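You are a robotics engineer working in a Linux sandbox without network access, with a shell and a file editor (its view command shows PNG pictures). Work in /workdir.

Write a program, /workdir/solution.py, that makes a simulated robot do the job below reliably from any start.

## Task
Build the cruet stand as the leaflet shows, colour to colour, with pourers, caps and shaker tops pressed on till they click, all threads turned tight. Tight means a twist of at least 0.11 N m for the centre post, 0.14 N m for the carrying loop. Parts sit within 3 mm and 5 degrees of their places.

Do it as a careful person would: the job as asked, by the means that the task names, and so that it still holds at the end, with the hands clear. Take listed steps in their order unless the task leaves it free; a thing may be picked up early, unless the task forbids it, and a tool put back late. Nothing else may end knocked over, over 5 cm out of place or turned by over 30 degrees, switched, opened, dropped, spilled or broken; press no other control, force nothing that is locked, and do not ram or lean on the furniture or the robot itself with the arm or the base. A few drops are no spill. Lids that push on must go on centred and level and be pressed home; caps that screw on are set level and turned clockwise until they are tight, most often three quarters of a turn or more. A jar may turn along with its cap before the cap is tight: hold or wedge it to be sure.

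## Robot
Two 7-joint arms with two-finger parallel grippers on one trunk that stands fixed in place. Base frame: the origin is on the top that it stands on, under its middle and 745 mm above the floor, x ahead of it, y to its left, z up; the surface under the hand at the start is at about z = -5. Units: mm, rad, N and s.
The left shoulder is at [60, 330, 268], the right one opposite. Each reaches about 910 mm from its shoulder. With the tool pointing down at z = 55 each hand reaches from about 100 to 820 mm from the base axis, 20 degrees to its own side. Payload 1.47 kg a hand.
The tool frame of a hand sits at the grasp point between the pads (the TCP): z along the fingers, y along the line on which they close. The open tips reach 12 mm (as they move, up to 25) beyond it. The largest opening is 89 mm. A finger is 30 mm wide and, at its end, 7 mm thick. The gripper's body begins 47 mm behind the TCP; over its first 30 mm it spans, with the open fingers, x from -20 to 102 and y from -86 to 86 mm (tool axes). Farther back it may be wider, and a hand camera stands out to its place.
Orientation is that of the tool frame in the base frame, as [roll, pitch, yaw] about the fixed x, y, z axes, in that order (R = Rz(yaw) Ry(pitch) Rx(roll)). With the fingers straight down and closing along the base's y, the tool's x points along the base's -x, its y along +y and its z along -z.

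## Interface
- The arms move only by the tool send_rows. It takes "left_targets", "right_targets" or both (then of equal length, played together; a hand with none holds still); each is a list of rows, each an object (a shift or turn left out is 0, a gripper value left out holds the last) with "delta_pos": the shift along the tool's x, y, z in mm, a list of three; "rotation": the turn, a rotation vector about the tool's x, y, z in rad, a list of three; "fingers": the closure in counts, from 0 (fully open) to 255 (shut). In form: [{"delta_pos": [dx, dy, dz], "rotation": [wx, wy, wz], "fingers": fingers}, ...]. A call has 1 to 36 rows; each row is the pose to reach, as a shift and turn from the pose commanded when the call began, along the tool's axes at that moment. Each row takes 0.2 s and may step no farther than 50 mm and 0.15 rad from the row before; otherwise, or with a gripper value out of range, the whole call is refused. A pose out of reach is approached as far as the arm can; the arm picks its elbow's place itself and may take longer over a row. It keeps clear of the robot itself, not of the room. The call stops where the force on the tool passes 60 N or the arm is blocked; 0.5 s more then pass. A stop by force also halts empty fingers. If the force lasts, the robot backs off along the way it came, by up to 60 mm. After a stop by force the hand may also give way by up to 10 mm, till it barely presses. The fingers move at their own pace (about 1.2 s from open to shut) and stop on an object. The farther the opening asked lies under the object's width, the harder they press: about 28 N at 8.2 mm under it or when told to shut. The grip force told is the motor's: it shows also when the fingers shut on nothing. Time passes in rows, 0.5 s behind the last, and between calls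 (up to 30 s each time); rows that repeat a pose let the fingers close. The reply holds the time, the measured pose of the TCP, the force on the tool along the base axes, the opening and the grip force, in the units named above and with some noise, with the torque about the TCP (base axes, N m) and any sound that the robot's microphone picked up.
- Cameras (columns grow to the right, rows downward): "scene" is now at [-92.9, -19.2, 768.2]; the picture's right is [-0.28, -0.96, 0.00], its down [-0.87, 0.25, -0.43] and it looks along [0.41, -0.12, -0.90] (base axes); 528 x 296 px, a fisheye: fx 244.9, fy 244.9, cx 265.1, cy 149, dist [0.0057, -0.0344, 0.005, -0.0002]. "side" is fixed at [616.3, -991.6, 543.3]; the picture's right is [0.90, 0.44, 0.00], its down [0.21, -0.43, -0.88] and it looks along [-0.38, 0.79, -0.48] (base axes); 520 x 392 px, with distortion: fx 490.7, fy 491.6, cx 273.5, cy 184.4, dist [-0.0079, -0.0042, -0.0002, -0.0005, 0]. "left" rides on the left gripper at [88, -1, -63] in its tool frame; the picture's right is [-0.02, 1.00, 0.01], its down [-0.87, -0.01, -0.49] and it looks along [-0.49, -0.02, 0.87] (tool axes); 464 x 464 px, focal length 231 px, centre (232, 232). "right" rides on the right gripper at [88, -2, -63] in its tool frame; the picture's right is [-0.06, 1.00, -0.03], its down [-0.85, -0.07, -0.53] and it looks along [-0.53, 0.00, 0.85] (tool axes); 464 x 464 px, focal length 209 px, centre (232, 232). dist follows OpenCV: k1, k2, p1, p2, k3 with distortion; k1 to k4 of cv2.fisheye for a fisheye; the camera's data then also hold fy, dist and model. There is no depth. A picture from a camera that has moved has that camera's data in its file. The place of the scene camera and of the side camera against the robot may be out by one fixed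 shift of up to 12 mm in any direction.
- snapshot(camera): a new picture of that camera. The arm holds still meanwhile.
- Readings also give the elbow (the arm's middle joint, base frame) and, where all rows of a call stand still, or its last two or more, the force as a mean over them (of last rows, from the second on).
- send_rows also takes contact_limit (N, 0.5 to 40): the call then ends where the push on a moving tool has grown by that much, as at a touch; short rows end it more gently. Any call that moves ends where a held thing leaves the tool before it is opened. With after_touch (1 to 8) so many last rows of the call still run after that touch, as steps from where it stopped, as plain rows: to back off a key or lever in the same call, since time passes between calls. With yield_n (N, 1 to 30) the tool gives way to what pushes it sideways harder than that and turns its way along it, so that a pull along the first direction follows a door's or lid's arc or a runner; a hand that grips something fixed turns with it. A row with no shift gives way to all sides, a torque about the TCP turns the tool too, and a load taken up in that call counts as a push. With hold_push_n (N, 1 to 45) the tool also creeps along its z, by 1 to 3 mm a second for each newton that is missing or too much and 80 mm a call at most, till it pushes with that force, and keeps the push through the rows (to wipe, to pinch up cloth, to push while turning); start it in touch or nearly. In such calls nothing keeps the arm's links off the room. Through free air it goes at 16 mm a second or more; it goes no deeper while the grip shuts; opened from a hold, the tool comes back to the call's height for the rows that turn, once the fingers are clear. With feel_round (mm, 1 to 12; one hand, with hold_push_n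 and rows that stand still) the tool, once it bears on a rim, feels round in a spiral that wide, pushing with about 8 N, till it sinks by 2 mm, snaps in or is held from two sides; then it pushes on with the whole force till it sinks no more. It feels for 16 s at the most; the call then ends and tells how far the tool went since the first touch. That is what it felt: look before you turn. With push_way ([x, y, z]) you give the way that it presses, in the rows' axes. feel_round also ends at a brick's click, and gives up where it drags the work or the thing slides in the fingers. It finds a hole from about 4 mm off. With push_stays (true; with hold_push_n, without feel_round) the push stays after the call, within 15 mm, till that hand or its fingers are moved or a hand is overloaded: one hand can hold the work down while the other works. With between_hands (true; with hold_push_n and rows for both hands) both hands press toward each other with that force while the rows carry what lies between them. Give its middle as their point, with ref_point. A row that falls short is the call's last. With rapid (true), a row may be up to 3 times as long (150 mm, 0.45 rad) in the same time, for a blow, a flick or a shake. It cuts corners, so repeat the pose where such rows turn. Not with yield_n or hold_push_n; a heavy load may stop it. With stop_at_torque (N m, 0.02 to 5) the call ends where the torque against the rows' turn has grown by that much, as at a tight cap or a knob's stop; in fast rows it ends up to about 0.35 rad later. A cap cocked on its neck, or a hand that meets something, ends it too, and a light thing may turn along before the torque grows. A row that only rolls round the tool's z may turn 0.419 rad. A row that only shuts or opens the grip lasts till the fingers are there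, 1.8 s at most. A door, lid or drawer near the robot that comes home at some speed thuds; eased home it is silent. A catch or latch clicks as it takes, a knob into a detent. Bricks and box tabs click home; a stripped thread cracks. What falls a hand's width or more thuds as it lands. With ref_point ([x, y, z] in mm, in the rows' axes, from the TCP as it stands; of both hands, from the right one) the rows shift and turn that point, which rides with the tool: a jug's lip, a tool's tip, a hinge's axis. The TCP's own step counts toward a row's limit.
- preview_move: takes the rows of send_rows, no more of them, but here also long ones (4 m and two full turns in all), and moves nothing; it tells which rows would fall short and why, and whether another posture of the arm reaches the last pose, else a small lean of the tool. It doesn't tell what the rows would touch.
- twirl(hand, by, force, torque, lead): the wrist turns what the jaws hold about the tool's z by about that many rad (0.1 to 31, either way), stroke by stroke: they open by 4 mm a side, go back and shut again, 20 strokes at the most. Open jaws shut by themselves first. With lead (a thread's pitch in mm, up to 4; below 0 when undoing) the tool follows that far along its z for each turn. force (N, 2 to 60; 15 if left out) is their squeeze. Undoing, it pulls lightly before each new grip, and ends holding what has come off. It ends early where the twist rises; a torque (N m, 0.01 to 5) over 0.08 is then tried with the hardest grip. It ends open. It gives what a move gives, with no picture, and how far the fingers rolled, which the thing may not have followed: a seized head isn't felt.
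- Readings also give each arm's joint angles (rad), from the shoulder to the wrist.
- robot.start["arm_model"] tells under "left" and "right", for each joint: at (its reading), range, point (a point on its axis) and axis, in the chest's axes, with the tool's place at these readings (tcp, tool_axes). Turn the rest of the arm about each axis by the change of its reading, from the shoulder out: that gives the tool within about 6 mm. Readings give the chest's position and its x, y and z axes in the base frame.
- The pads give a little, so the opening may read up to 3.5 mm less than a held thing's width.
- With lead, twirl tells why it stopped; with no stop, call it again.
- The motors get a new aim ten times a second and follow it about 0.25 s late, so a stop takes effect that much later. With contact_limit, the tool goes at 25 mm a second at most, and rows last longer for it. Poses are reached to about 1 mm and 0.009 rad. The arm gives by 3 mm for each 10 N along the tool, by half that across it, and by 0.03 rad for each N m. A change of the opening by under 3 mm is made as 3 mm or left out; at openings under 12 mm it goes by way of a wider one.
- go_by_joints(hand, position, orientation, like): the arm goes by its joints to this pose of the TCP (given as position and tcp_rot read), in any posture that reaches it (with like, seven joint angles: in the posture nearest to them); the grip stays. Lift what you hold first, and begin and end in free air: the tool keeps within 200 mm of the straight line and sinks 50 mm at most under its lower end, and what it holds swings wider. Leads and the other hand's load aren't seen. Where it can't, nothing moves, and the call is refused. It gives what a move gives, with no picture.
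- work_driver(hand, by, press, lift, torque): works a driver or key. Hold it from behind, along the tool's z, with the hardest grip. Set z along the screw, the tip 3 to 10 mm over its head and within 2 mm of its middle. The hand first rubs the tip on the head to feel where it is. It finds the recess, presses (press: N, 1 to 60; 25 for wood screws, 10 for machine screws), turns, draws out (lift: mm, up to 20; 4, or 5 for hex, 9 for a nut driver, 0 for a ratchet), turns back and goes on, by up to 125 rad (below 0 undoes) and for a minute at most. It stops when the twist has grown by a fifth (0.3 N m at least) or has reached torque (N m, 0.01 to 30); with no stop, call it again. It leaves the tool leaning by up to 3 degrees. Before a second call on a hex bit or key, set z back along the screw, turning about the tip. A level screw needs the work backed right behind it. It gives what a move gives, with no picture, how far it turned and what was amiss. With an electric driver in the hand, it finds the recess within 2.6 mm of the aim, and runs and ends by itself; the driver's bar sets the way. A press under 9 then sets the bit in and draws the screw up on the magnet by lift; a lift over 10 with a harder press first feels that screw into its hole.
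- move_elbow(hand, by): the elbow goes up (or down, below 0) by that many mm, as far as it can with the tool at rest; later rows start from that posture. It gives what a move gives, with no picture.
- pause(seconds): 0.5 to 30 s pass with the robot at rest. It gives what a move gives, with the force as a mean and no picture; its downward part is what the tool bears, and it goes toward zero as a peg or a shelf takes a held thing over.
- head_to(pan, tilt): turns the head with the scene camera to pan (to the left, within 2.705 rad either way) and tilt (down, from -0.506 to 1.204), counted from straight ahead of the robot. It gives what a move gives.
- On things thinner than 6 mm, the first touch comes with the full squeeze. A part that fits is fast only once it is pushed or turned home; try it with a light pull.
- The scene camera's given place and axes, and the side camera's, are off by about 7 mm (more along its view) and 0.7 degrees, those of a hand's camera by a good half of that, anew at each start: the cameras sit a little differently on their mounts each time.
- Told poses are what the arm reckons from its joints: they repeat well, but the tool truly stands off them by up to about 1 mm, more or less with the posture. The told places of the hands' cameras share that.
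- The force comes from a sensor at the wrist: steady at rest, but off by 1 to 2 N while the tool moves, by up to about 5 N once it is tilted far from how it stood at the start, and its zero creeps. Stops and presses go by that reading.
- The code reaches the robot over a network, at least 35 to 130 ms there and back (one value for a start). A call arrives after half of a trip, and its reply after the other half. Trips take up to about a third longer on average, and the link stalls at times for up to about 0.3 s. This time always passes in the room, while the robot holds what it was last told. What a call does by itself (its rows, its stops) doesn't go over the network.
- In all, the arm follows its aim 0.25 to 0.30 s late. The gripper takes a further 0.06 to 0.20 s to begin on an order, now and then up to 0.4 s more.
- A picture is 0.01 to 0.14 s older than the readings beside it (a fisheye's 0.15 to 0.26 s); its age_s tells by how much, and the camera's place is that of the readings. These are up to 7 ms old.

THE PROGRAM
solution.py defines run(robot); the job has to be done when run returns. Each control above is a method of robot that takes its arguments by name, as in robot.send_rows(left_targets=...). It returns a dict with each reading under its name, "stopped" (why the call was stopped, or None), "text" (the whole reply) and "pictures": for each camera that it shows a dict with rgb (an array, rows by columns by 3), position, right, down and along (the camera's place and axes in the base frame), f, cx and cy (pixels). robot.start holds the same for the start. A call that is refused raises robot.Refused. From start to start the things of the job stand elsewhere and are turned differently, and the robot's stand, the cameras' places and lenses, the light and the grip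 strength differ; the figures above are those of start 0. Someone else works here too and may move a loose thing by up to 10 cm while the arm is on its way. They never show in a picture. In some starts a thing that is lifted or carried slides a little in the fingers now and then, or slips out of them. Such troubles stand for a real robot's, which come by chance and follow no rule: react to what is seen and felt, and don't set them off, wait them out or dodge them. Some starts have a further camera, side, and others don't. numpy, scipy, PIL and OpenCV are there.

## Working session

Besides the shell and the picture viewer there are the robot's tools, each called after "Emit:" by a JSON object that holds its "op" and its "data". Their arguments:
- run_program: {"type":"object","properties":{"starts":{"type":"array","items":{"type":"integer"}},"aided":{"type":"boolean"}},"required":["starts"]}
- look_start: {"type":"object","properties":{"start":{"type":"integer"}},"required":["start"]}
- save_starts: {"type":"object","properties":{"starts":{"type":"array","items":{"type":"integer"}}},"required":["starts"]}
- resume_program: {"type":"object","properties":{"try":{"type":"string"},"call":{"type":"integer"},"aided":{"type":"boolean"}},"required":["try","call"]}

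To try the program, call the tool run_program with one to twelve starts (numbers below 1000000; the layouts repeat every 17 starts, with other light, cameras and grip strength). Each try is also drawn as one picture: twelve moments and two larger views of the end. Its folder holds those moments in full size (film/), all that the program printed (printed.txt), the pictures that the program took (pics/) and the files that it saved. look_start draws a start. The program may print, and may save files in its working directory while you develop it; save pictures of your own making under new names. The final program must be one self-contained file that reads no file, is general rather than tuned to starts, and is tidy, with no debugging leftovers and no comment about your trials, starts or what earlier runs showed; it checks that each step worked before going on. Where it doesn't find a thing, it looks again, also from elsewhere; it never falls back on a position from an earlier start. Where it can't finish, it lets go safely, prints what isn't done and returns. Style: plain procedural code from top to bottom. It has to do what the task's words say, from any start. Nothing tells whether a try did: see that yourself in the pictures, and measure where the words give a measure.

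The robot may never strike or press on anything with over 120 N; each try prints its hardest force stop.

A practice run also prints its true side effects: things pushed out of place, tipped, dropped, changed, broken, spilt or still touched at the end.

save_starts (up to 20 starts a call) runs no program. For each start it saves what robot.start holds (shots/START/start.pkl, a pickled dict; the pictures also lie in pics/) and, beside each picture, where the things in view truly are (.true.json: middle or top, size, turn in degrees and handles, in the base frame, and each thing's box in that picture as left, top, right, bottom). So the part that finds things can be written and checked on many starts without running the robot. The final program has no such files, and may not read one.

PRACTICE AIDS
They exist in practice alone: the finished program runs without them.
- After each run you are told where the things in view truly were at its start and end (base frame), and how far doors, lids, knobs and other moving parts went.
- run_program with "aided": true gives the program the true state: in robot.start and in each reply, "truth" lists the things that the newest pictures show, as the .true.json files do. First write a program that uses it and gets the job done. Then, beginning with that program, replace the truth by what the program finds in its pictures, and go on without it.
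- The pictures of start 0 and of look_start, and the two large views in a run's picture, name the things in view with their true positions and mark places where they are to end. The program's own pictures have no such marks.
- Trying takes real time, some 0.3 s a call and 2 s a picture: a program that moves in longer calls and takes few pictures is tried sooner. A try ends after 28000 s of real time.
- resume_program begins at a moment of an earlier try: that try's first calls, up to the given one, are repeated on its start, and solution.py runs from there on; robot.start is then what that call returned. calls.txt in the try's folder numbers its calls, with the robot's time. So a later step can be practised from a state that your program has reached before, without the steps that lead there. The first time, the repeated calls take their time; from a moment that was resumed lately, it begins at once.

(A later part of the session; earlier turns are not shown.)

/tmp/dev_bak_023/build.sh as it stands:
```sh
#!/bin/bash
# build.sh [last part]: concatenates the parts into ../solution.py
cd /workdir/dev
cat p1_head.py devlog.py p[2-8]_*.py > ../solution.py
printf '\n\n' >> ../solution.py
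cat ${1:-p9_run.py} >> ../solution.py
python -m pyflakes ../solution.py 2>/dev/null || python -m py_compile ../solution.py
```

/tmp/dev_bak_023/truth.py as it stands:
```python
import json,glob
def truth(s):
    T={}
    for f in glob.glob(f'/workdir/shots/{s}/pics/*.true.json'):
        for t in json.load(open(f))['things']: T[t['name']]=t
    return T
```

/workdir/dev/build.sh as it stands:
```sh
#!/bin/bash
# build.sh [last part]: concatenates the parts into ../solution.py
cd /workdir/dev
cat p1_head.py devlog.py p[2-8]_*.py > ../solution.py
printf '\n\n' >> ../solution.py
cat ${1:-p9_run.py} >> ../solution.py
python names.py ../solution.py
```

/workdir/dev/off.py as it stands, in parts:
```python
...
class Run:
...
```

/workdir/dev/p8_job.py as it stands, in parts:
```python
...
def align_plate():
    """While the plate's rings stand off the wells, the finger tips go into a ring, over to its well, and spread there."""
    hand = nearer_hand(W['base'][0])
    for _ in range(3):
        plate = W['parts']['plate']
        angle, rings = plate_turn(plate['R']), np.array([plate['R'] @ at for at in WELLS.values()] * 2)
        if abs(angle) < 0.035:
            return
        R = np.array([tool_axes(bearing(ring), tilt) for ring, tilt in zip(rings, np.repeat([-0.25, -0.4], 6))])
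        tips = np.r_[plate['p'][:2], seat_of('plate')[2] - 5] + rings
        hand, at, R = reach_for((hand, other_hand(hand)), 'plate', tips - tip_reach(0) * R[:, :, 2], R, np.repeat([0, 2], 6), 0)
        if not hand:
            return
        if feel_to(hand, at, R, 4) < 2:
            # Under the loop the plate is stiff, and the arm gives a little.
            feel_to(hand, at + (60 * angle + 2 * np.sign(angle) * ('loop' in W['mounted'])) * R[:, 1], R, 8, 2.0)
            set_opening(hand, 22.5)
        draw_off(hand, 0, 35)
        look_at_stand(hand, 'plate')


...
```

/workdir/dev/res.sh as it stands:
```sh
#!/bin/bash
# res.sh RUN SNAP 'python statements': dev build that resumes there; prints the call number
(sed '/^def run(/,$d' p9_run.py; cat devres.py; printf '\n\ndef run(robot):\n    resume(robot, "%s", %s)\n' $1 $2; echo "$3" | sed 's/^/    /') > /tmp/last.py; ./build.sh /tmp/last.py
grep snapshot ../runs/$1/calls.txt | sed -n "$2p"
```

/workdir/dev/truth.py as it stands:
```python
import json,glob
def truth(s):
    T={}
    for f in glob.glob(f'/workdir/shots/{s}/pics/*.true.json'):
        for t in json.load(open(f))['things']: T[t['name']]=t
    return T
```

Emit:
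{"op": "resume_program", "data": {"try": "031_start117", "call": 286, "aided": true}}

```text
start 117: the program ran to its end; ended at 710 s after 101 calls; force stops 0; side effects: none; picture: runs/035_start117/film.png
truly, at the start (base frame, mm): ring plate middle [538.0, 243.0, 18.0], turned 10.0 degrees; wooden sleeve middle [462.0, -256.0, 51.0], turned -86.0 degrees; soy cruet middle [451.0, -450.0, 58.0], turned 118.0 degrees; vinegar cruet middle [326.0, -244.0, 58.0], turned -50.0 degrees; chilli cruet middle [354.0, -392.0, 58.0], turned 122.0 degrees; sesame cruet middle [359.0, 342.0, 58.0], turned -18.0 degrees; pepper shaker middle [301.0, -454.0, 46.0], turned -4.0 degrees; spice shaker middle [389.0, 269.0, 46.0], turned 39.0 degrees; centre post middle [375.0, 40.0, 78.0], turned -92.0 degrees; carrying loop middle [503.0, -111.0, 16.0], turned 142.0 degrees; black pourer middle [226.0, -475.0, 19.0], turned 163.0 degrees; black spout cap middle [226.0, 224.0, 16.0], turned 139.0 degrees; blue pourer middle [139.0, -149.0, 11.0], turned 95.0 degrees; blue spout cap middle [165.0, -413.0, 16.0], turned 162.0 degrees; red pourer middle [104.0, -406.0, 11.0], turned -62.0 degrees; red spout cap middle [203.0, 316.0, 16.0], turned -142.0 degrees
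truly, at the end (base frame, mm): ring plate middle [311.0, -81.0, 59.0], turned -93.0 degrees; wooden sleeve middle [311.0, -81.0, 109.0], turned -97.0 degrees; soy cruet middle [452.0, -450.0, 58.0], turned 118.0 degrees; vinegar cruet middle [326.0, -244.0, 58.0], turned -50.0 degrees; chilli cruet middle [354.0, -392.0, 58.0], turned 122.0 degrees; sesame cruet middle [360.0, 342.0, 58.0], turned -18.0 degrees; pepper shaker middle [257.0, -107.0, 58.0], turned -38.0 degrees; spice shaker middle [261.0, -47.0, 58.0], turned -103.0 degrees; centre post middle [311.0, -80.0, 90.0], turned -97.0 degrees; carrying loop middle [311.0, -80.0, 182.0], turned -175.0 degrees; black pourer middle [224.0, -476.0, 19.0], turned -149.0 degrees; black spout cap middle [224.0, 225.0, 16.0], turned 164.0 degrees; blue pourer middle [139.0, -149.0, 11.0], turned 95.0 degrees; blue spout cap middle [163.0, -411.0, 16.0], turned 127.0 degrees; red pourer middle [104.0, -406.0, 11.0], turned -62.0 degrees; red spout cap middle [178.0, 310.0, 10.0], turned -170.0 degrees
```

```bash
cd /workdir/dev; d=$(ls -d ../runs/035*); grep -E "\] (base|plate)|w 2[0-9]\." $d/log.txt | cut -c1-190; ./ls1 '035*';  ./res.sh 031_start117 47 "
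log('==', 'align', 0); align_plate()"
```

```text
[573.9 10]    . right [370.3 -52.2  73.6] e [-1.36  0.78  0.32] F [-2.8  0.8  1.1] T [ 0.07  0.03 -0.01] w 22.1 0.0
[582.6 20] base 0.51 [-0.1  -0.04 -0.31] -4.49
[582.6 21] plate 0.71 [ 0.92 -0.49 29.74] -60.82
[592.6 29]    . right [370.6 -52.5  73.4] e [-1.25  1.26  0.12] F [-3.5  0.8  1.8] T [ 0.06  0.   -0.03] w 22.1 0.0
[601.4 38] base 0.53 [ 0.11  0.   -0.51] -4.49
[601.4 39] plate 0.73 [ 0.79 -0.52 29.73] -61.9
[610.7 47]    . right [370.6 -52.9  73.6] e [-1.2   1.03  0.32] F [-2.4  1.1  1.3] T [ 0.07  0.07 -0.02] w 22.1 0.0
[619.9 56] base 0.53 [ 0.22  0.19 -0.08] -4.5
[619.9 56] plate 0.72 [ 0.87 -0.65 30.05] -62.3
[660.7 100] plate 0.67 [-0.14 -1.19 29.24] -62.47
[709.8 151] plate 0.61 [ 1.28 -1.03 29.81] -62.61
# 035_start117

563 orange shaker 0: M0.51 <L,-20,0.0,0.0,0.2,2.2> S0.46 H-1.5/0.48 H-1.0/0.47 p-1 I0.58 [-1.14 -1.51 -1.72]
660 green shaker 0: M0.59 <R,-20,0.0,0.0,0.4,7.6> S0.56 H-1.5/0.53 H-2.0/0.54 p-1 I0.54 [1.72 -1.89 -2.37]
unused: ['survey', '_copy', 'build']
184 338.0 s snapshot
```

Emit:
{"op": "resume_program", "data": {"try": "031_start117", "call": 184}}

```text
start 117: the program ran to its end; ended at 357 s after 13 calls; force stops 0; side effects: none; picture: runs/036_start117/film.png
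truly, at the start (base frame, mm): ring plate middle [538.0, 243.0, 18.0], turned 10.0 degrees; wooden sleeve middle [462.0, -256.0, 51.0], turned -86.0 degrees; soy cruet middle [451.0, -450.0, 58.0], turned 118.0 degrees; vinegar cruet middle [326.0, -244.0, 58.0], turned -50.0 degrees; chilli cruet middle [354.0, -392.0, 58.0], turned 122.0 degrees; sesame cruet middle [359.0, 342.0, 58.0], turned -18.0 degrees; pepper shaker middle [301.0, -454.0, 46.0], turned -4.0 degrees; spice shaker middle [389.0, 269.0, 46.0], turned 39.0 degrees; centre post middle [375.0, 40.0, 78.0], turned -92.0 degrees; carrying loop middle [503.0, -111.0, 16.0], turned 142.0 degrees; black pourer middle [226.0, -475.0, 19.0], turned 163.0 degrees; black spout cap middle [226.0, 224.0, 16.0], turned 139.0 degrees; blue pourer middle [139.0, -149.0, 11.0], turned 95.0 degrees; blue spout cap middle [165.0, -413.0, 16.0], turned 162.0 degrees; red pourer middle [104.0, -406.0, 11.0], turned -62.0 degrees; red spout cap middle [203.0, 316.0, 16.0], turned -142.0 degrees
truly, at the end (base frame, mm): ring plate middle [309.0, -81.0, 59.0], turned -93.0 degrees; wooden sleeve middle [309.0, -81.0, 110.0], turned -97.0 degrees; soy cruet middle [452.0, -450.0, 58.0], turned 118.0 degrees; vinegar cruet middle [326.0, -244.0, 58.0], turned -50.0 degrees; chilli cruet middle [354.0, -392.0, 58.0], turned 122.0 degrees; sesame cruet middle [360.0, 342.0, 58.0], turned -18.0 degrees; pepper shaker middle [301.0, -454.0, 46.0], turned -4.0 degrees; spice shaker middle [389.0, 269.0, 46.0], turned 39.0 degrees; centre post middle [309.0, -81.0, 90.0], turned -96.0 degrees; carrying loop middle [503.0, -111.0, 16.0], turned 142.0 degrees; black pourer middle [224.0, -476.0, 19.0], turned -149.0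 degrees; black spout cap middle [224.0, 225.0, 16.0], turned 164.0 degrees; blue pourer middle [139.0, -149.0, 11.0], turned 95.0 degrees; blue spout cap middle [163.0, -411.0, 16.0], turned 127.0 degrees; red pourer middle [104.0, -406.0, 11.0], turned -62.0 degrees; red spout cap middle [178.0, 310.0, 10.0], turned -170.0 degrees
```

```bash
cd /workdir/dev; d=$(ls -d ../runs/036*); cat $d/log.txt | cut -c1-150;  ./res.sh 031_start122 163 "
for k in range(4):
    if 'red cap' not in W['done']: log('==', 'red cap', k); mount('red cap')"; grep -n "== red cap 0" -A8 ../runs/031_start122/log.txt | grep snap | head -1
```

```text
[338.0 301] == align 0
[340.1 303]    . right [ 497.2 -146.   101.3] e [ 0.05 -0.54 -0.23] F [-0.2 -0.3 -0.1] T [ 0.05 -0.04  0.01] w 0.0 22.8
[342.2 304]    . right [306.6  -6.7 107.5] e [0.79 0.3  0.47] F [ 0.1 -0.3  0.1] T [0.05 0.01 0.01] w 0.0 22.4
[345.1 306]    . right [306.1 -15.2  73. ] e [-0.09  0.45 -0.12] F [ 0.1 -0.2  0. ] T [0.04 0.   0.01] w 0.0 23.2
[346.5 307]    . right [313.4 -15.4  72.8] e [-0.16 -0.07 -0.32] F [-0.2 -0.3  0.1] T [ 0.04 -0.04  0.02] w 0.0 22.9
[347.7 309]    . right [313.3 -15.4  72.8] e [-0.26 -0.07 -0.32] F [-0.3 -0.6  0.2] T [ 0.04 -0.06  0.02] w 21.8 0.1
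[348.9 310]    . right [313.3 -15.4  72.7] e [-0.26 -0.07 -0.42] F [ 0.1 -0.2  0. ] T [0.03 0.   0.01] w 0.0 22.0
[349.7 311]    . right [313.3 -15.5  76.2] e [-0.26 -0.17  0.08] F [ 0.  -0.3  0. ] T [ 0.05 -0.01  0.01] w 0.0 22.4
[350.7 312]    . right [313.3  -6.8 109.8] e [ 0.12 -0.12 -0.23] F [-0.4 -0.3  0. ] T [ 0.04 -0.06  0.02] w 0.0 22.8
[352.0 313]    . right [308.  -56.8 185.2] e [-0.48 -0.02  0.37] F [ 0.  -0.2  0.2] T [ 0.04 -0.01  0.01] w 0.0 22.6
[354.1 315]    . right [308.  -56.6 184.8] e [-0.48  0.18 -0.03] F [-0.2 -0.4 -0.1] T [ 0.06 -0.04  0.02] w 88.4 0.0
[354.1 315]    snap 1 right
[356.6 317]    . right [284.2 -81.6 184.4] e [ 0.3  -0.24 -0.43] F [-0.1  0.2 -0.2] T [-0.04 -0.02 -0.01] w 88.4 0.1
[356.6 317]    snap 2 right
[356.6 318] base 0.59 [-0.1   0.23 -0.6 ] -4.39
[356.6 319] plate 0.66 [ 0.51  0.38 28.76] -63.31
unused: ['build', 'survey', '_copy']
795 1306.3 s snapshot
1090-[1306.2 1648]    snap 163 left
```

Emit:
{"op": "resume_program", "data": {"try": "031_start122", "call": 795, "aided": true}}

```text
start 122: the program ran to its end; ended at 1404 s after 76 calls; force stops 0; side effects: none; picture: runs/037_start122/film.png
truly, at the start (base frame, mm): ring plate middle [474.0, 206.0, 13.0], turned 107.0 degrees; wooden sleeve middle [506.0, -308.0, 45.0], turned -116.0 degrees; soy cruet middle [474.0, -396.0, 52.0], turned 168.0 degrees; vinegar cruet middle [444.0, -317.0, 52.0], turned -55.0 degrees; chilli cruet middle [527.0, -450.0, 52.0], turned 155.0 degrees; sesame cruet middle [374.0, -480.0, 52.0], turned -166.0 degrees; pepper shaker middle [336.0, 268.0, 40.0], turned -106.0 degrees; spice shaker middle [332.0, 163.0, 40.0], turned 153.0 degrees; centre post middle [387.0, 6.0, 72.0], turned 39.0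 degrees; carrying loop middle [530.0, -170.0, 10.0], turned -163.0 degrees; black pourer middle [166.0, -441.0, 5.0], turned 58.0 degrees; black spout cap middle [195.0, 214.0, 10.0], turned 28.0 degrees; blue pourer middle [151.0, 52.0, 7.0], turned 164.0 degrees; blue spout cap middle [82.0, -427.0, 2.0], turned 151.0 degrees; red pourer middle [263.0, -543.0, 13.0], turned -178.0 degrees; red spout cap middle [135.0, 309.0, 2.0], turned -2.0 degrees
truly, at the end (base frame, mm): ring plate middle [332.0, -120.0, 53.0], turned 94.0 degrees; wooden sleeve middle [331.0, -120.0, 103.0], turned -33.0 degrees; soy cruet middle [327.0, -60.0, 64.0], turned -51.0 degrees; vinegar cruet middle [381.0, -87.0, 64.0], turned 7.0 degrees; chilli cruet middle [385.0, -147.0, 64.0], turned 72.0 degrees; sesame cruet middle [335.0, -179.0, 64.0], turned 139.0 degrees; pepper shaker middle [281.0, -154.0, 52.0], turned -100.0 degrees; spice shaker middle [278.0, -94.0, 52.0], turned -54.0 degrees; centre post middle [331.0, -120.0, 84.0], turned 46.0 degrees; carrying loop middle [331.0, -120.0, 176.0], turned -104.0 degrees; black pourer middle [327.0, -60.0, 123.0], turned -147.0 degrees; black spout cap middle [327.0, -60.0, 136.0], turned 81.0 degrees; blue pourer middle [381.0, -87.0, 123.0], turned 153.0 degrees; blue spout cap middle [361.0, 107.0, 10.0], turned 154.0 degrees; red pourer middle [385.0, -147.0, 123.0], turned -25.0 degrees; red spout cap middle [385.0, -147.0, 136.0], turned -142.0 degrees
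```

```bash
cd /workdir/dev; sed -i 's/set_opening(hand, 22.5)/set_opening(hand, 24)/' p8_job.py; ./ls1 '037*'; d=$(ls -d ../runs/037*); grep -A22 "still there" $d/log.txt | head -30 | cut -c1-220
```

```text
# 037_start122

1302 red cap 0: M0.75 <R,-29,1.2,6.6,13.4,14.2> S0.74 REACH
1336 red cap 1: M0.3 A M0.71 <L,-45,0.0,0.6,1.9,3.4> S0.68 H0.5/0.61 H0.0/0.65 p1 *snap I0.67 [-0.36 -0.88 -1.1 ]
[1321.1 1254] still there red cap 0.74
[1323.2 1255]    . right [144.  304.4  19.9] e [-0.   -0.84  0.08] F [-0.7 -0.6 -1.2] T [ 0.11  0.1  -0.11] w 88.7 0.0
[1325.0 1256]    . right [144.1 304.4  19.9] e [ 0.1  -0.84  0.08] F [-0.4 -0.9 -1. ] T [ 0.13  0.12 -0.14] w 27.2 28.0
[1326.0 1257]    . right [146.6 303.3  22.7] e [-29.26  12.55 -26.5 ] F [-0.2 -0.7 -1.1] T [ 0.1   0.12 -0.1 ] w 27.2 28.3 right hand out of reach, approached as far as the arm can: row 1 (row 1: the arm would meet the r
[1327.9 1259]    . right [326.7 192.7 179.8] e [ 0.19 -1.02 -0.2 ] F [-0.8 -0.3 -0.7] T [ 0.05 -0.05 -0.05] w 27.2 27.7
[1330.3 1262]    . right [364.5 111.5  63.7] e [ 0.26  0.15 -1.12] F [-0.4  0.  -0.3] T [ 0.   -0.04 -0.01] w 27.2 27.8
[1332.4 1264]    . right [365.2 111.8  50.1] e [ 0.96  0.45 16.28] F [-0.9 -0.1  0.4] T [-0.02 -0.11 -0.03] w 27.2 28.1 stopped in row 8 (right hand): the force on the tool changed by as much as was asked; the commanded 
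[1333.5 1265]    . right [365.1 111.6  50. ] e [ 0.86  0.25 16.18] F [-0.7  0.1 -0.6] T [ 0.01 -0.09 -0.03] w 27.2 28.2 stopped in row 3 (right hand): the force on the tool changed by as much as was asked; the commanded 
[1334.7 1267]    . right [364.9 111.5  50. ] e [-0.2 -0.1  0. ] F [-0.8 -0.2 -0.5] T [ 0.04 -0.1  -0.03] w 42.2 0.1
[1335.5 1268]    . right [365.  111.5  53.5] e [-0.1 -0.1  0.5] F [-0.6 -0.2 -0.5] T [ 0.04 -0.07 -0.02] w 42.2 0.0
[1336.5 1269]    . right [367.2 101.8  87.4] e [-0.11 -0.34  0.77] F [-0.7  0.  -0.8] T [ 0.03 -0.07 -0.02] w 42.2 0.0
[1336.5 1269] == red cap 1
[1336.5 1270] grip red cap ('left', -45, 0.0, 0.0, 1.6, 4.0) [ 0.96 -0.03  0.08  2.73 -1.37  0.77  2.51]
[1338.7 1272]    . right [ 490.1 -172.5  291.6] e [ 0.08 -0.33 -0.06] F [-0.3 -0.1 -1. ] T [ 0.01 -0.03  0.01] w 42.2 0.0
[1341.0 1273]    . right [ 316.  -445.   450.2] e [0.95 0.79 0.04] F [ 0.   0.3 -0.8] T [-0.06  0.01  0.01] w 42.2 0.1
[1343.3 1274]    . left [378.8 114.2  87.9] e [ 0.32  0.25 -0.31] F [-0.4  0.9  1.5] T [-0.19  0.09 -0.1 ] w 88.7 0.0
[1343.3 1275]    snap 5 left
[1346.0 1277]    . left [340.9 107.1  84.1] e [ 0.03  0.03 -0.15] F [ 0.4  0.  -0.9] T [ 0.    0.12 -0.01] w 88.7 0.0
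[1346.0 1277]    snap 6 left
[1348.5 1279]    . left [366.7  99.2 112.2] e [ 0.13 -0.23 -0.22] F [-0.6 -1.   0.7] T [ 0.16 -0.09  0.02] w 88.7 0.1
[1348.5 1279]    snap 7 left
[1348.5 1280]    end -1 0.59 1.43
[1348.5 1280]    end 1 0.47 12.57
--
[1370.4 1298] still there red cap 0.68
[1372.5 1299]    . left [302.9 134.8  30.9] e [-0.26  0.44  0.28] F [0.6 1.4 0.1] T [-0.16  0.07 -0.02] w 31.3 0.0
[1373.9 1301]    . left [302.9 134.8  30.9] e [-0.26  0.44  0.28] F [0.7 1.4 0.1] T [-0.16  0.08 -0.01] w 18.4 28.6
[1375.2 1302]    . left [303.3 134.2  70.8] e [ 0.14 -0.16  0.18] F [ 0.6  1.1 -0.1] T [-0.12  0.06 -0.01] w 18.4 27.9
[1375.2 1303]    snap 15 left
[1375.2 1303] in hand red cap 0.5 0.61
```

```bash
cd /workdir/dev; ./ls1 031_start122 | grep -E "cap" | cut -c1-220 | head -24; grep -A30 "== blue cap" ../runs/031_start122/log.txt | grep -E "==|measured|again|grip" | head -20 | cut -c1-200
```

```text
1052 black cap 0: M0.64 <R,-45,0.0,1.0,3.4,4.3> S0.74 H-1.5/0.68 H1.0/0.58 p1 *snap I0.53 [0.57 0.68 -0.53]
1101 yellow cap 0: NOROUTE REFUSED M0.71 <R,-35,-1.2,4.5,10.5,12.3> S0.7
1150 yellow cap 1: M0.69 <L,-45,0.0,0.6,2.0,5.0> S0.77 H-4.0/0.63 H-0.5/0.56 p1 *snap I0.64 [0.27 0.04 -0.36]
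1212 blue cap 0: M0.67 <R,-125,-0.8,5.5,14.4,16.9> S0.59
1248 blue cap 1: M0.7 <L,-60,0.0,1.5,2.7,4.2> S0.68 H0.0/0.59 H-0.5/0.51 p1 *snap I0.7 [-0.78 -0.08 -0.58]
1302 red cap 0: M0.67
1311 red cap 1: M0.59
1352 red cap 2: M0.59
1390 red cap 3: STOP(the arm was blocked (forearm) M0.62
1435 red cap 4: M0.58
1474 red cap 5: M0.59
1510 red cap 0: M0.58
1546 red cap 1: M0.61
1583 red cap 2: M0.56
1620 red cap 3: REFUSED M0.58
1657 red cap 4: M0.58
1692 red cap 5: M0.62
1924 red cap 0: STOP(the arm was blocked (forearm) M0.66
1943 red cap 1: M0.57
1982 red cap 2: M0.57
2021 red cap 3: M0.49
2058 red cap 4: STOP(the arm was blocked (forearm) M0.69
2106 red cap 5: M0.59
2144 red cap 0: M0.47
[1212.9 1546] == blue cap 0
[1212.9 1546] grip blue cap None None
[1228.2 1556] measured blue cap 0.0 0.67 0.0 [  92.94 -433.1     2.44] [-0.88  0.48  0.  ] [0.34 0.01 0.05] [151, 152, 153]
[1228.2 1556] grip blue cap None None
[1228.2 1557] grip blue cap ('right', -60, 0.0, 1.1, 3.9, 5.3) [ 1.14  0.54  0.07  1.83 -0.64  1.02  2.25]
[1228.2 1558] grip blue cap ('left', -45, 0.0, 0.2, 1.9, 3.7) [ 0.97  0.02  0.07  2.72 -1.42  0.76  2.57]
[1228.2 1560] grip blue cap ('right', -125, -0.8, 5.5, 14.4, 16.9) [-1.   -0.27 -0.33  2.91 -0.1   1.1   0.07]
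[1234.2 1564] grip blue cap ('right', -125, -0.8, 5.5, 14.4, 16.9)
[1248.8 1577] == blue cap 1
[1248.8 1578] grip blue cap ('left', -45, 0.0, 0.2, 1.9, 3.7) [ 0.96  0.02  0.07  2.72 -1.42  0.76  2.57]
[1262.7 1589] measured blue cap 0.0 0.7 0.0 [374.16 113.72   9.72] [-0.55 -0.83  0.  ] [ 1.76 -2.56 -0.9 ] [155, 156, 157]
[1262.7 1589] grip blue cap ('left', -60, 0.0, 1.5, 2.7, 4.2) [ 0.91  0.17  0.03  2.39 -0.65  0.89  2.43]
[1267.5 1593] grip blue cap ('left', -60, 0.0, 1.5, 2.7, 4.2)
```

```bash
cd /workdir/dev; cat > /tmp/x.py <<'E'
from off import *
r=Run('031_start122')
for n in (155,158,162,163,200,len(r.meta)-1):
    print(n,[(x['name'],x['centre']) for x in r.meta[n]['truth'] or [] if 'blue spout cap' in x['name']])
r=Run('037_start122')
for n in (1,4,8):
    print(n,[(x['name'],x['centre']) for x in r.meta[n]['truth'] or [] if 'blue spout cap' in x['name']])
E
PYTHONPATH=. python /tmp/x.py
```

```text
Traceback (most recent call last):
  File "/tmp/x.py", line 1, in <module>
    from off import *
  File "/workdir/dev/off.py", line 5, in <module>
    exec(compile(open(_f).read(), _f, 'exec'))
    ~~~~^^^^^^^^^^^^^^^^^^^^^^^^^^^^^^^^^^^^^^
  File "p1_head.py", line 9, in <module>
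    import cv2
ModuleNotFoundError: No module named 'cv2'
```

```bash
cd /workdir/dev; cp /tmp/x.py x.py; python x.py
```

```text
155 [('blue spout cap', [368.0, 104.0, 10.0])]
158 [('blue spout cap', [368.0, 104.0, 10.0])]
162 [('blue spout cap', [381.0, -87.0, 136.0])]
163 [('blue spout cap', [381.0, -87.0, 136.0])]
200 [('blue spout cap', [381.0, -87.0, 136.0])]
260 [('blue spout cap', [382.0, -87.0, 136.0])]
1 [('blue spout cap', [367.0, 105.0, 10.0])]
4 [('blue spout cap', [367.0, 105.0, 10.0])]
8 [('blue spout cap', [361.0, 107.0, 10.0])]
```

```bash
cd /workdir/dev; ./build.sh
```

```text
unused: ['_copy']
```

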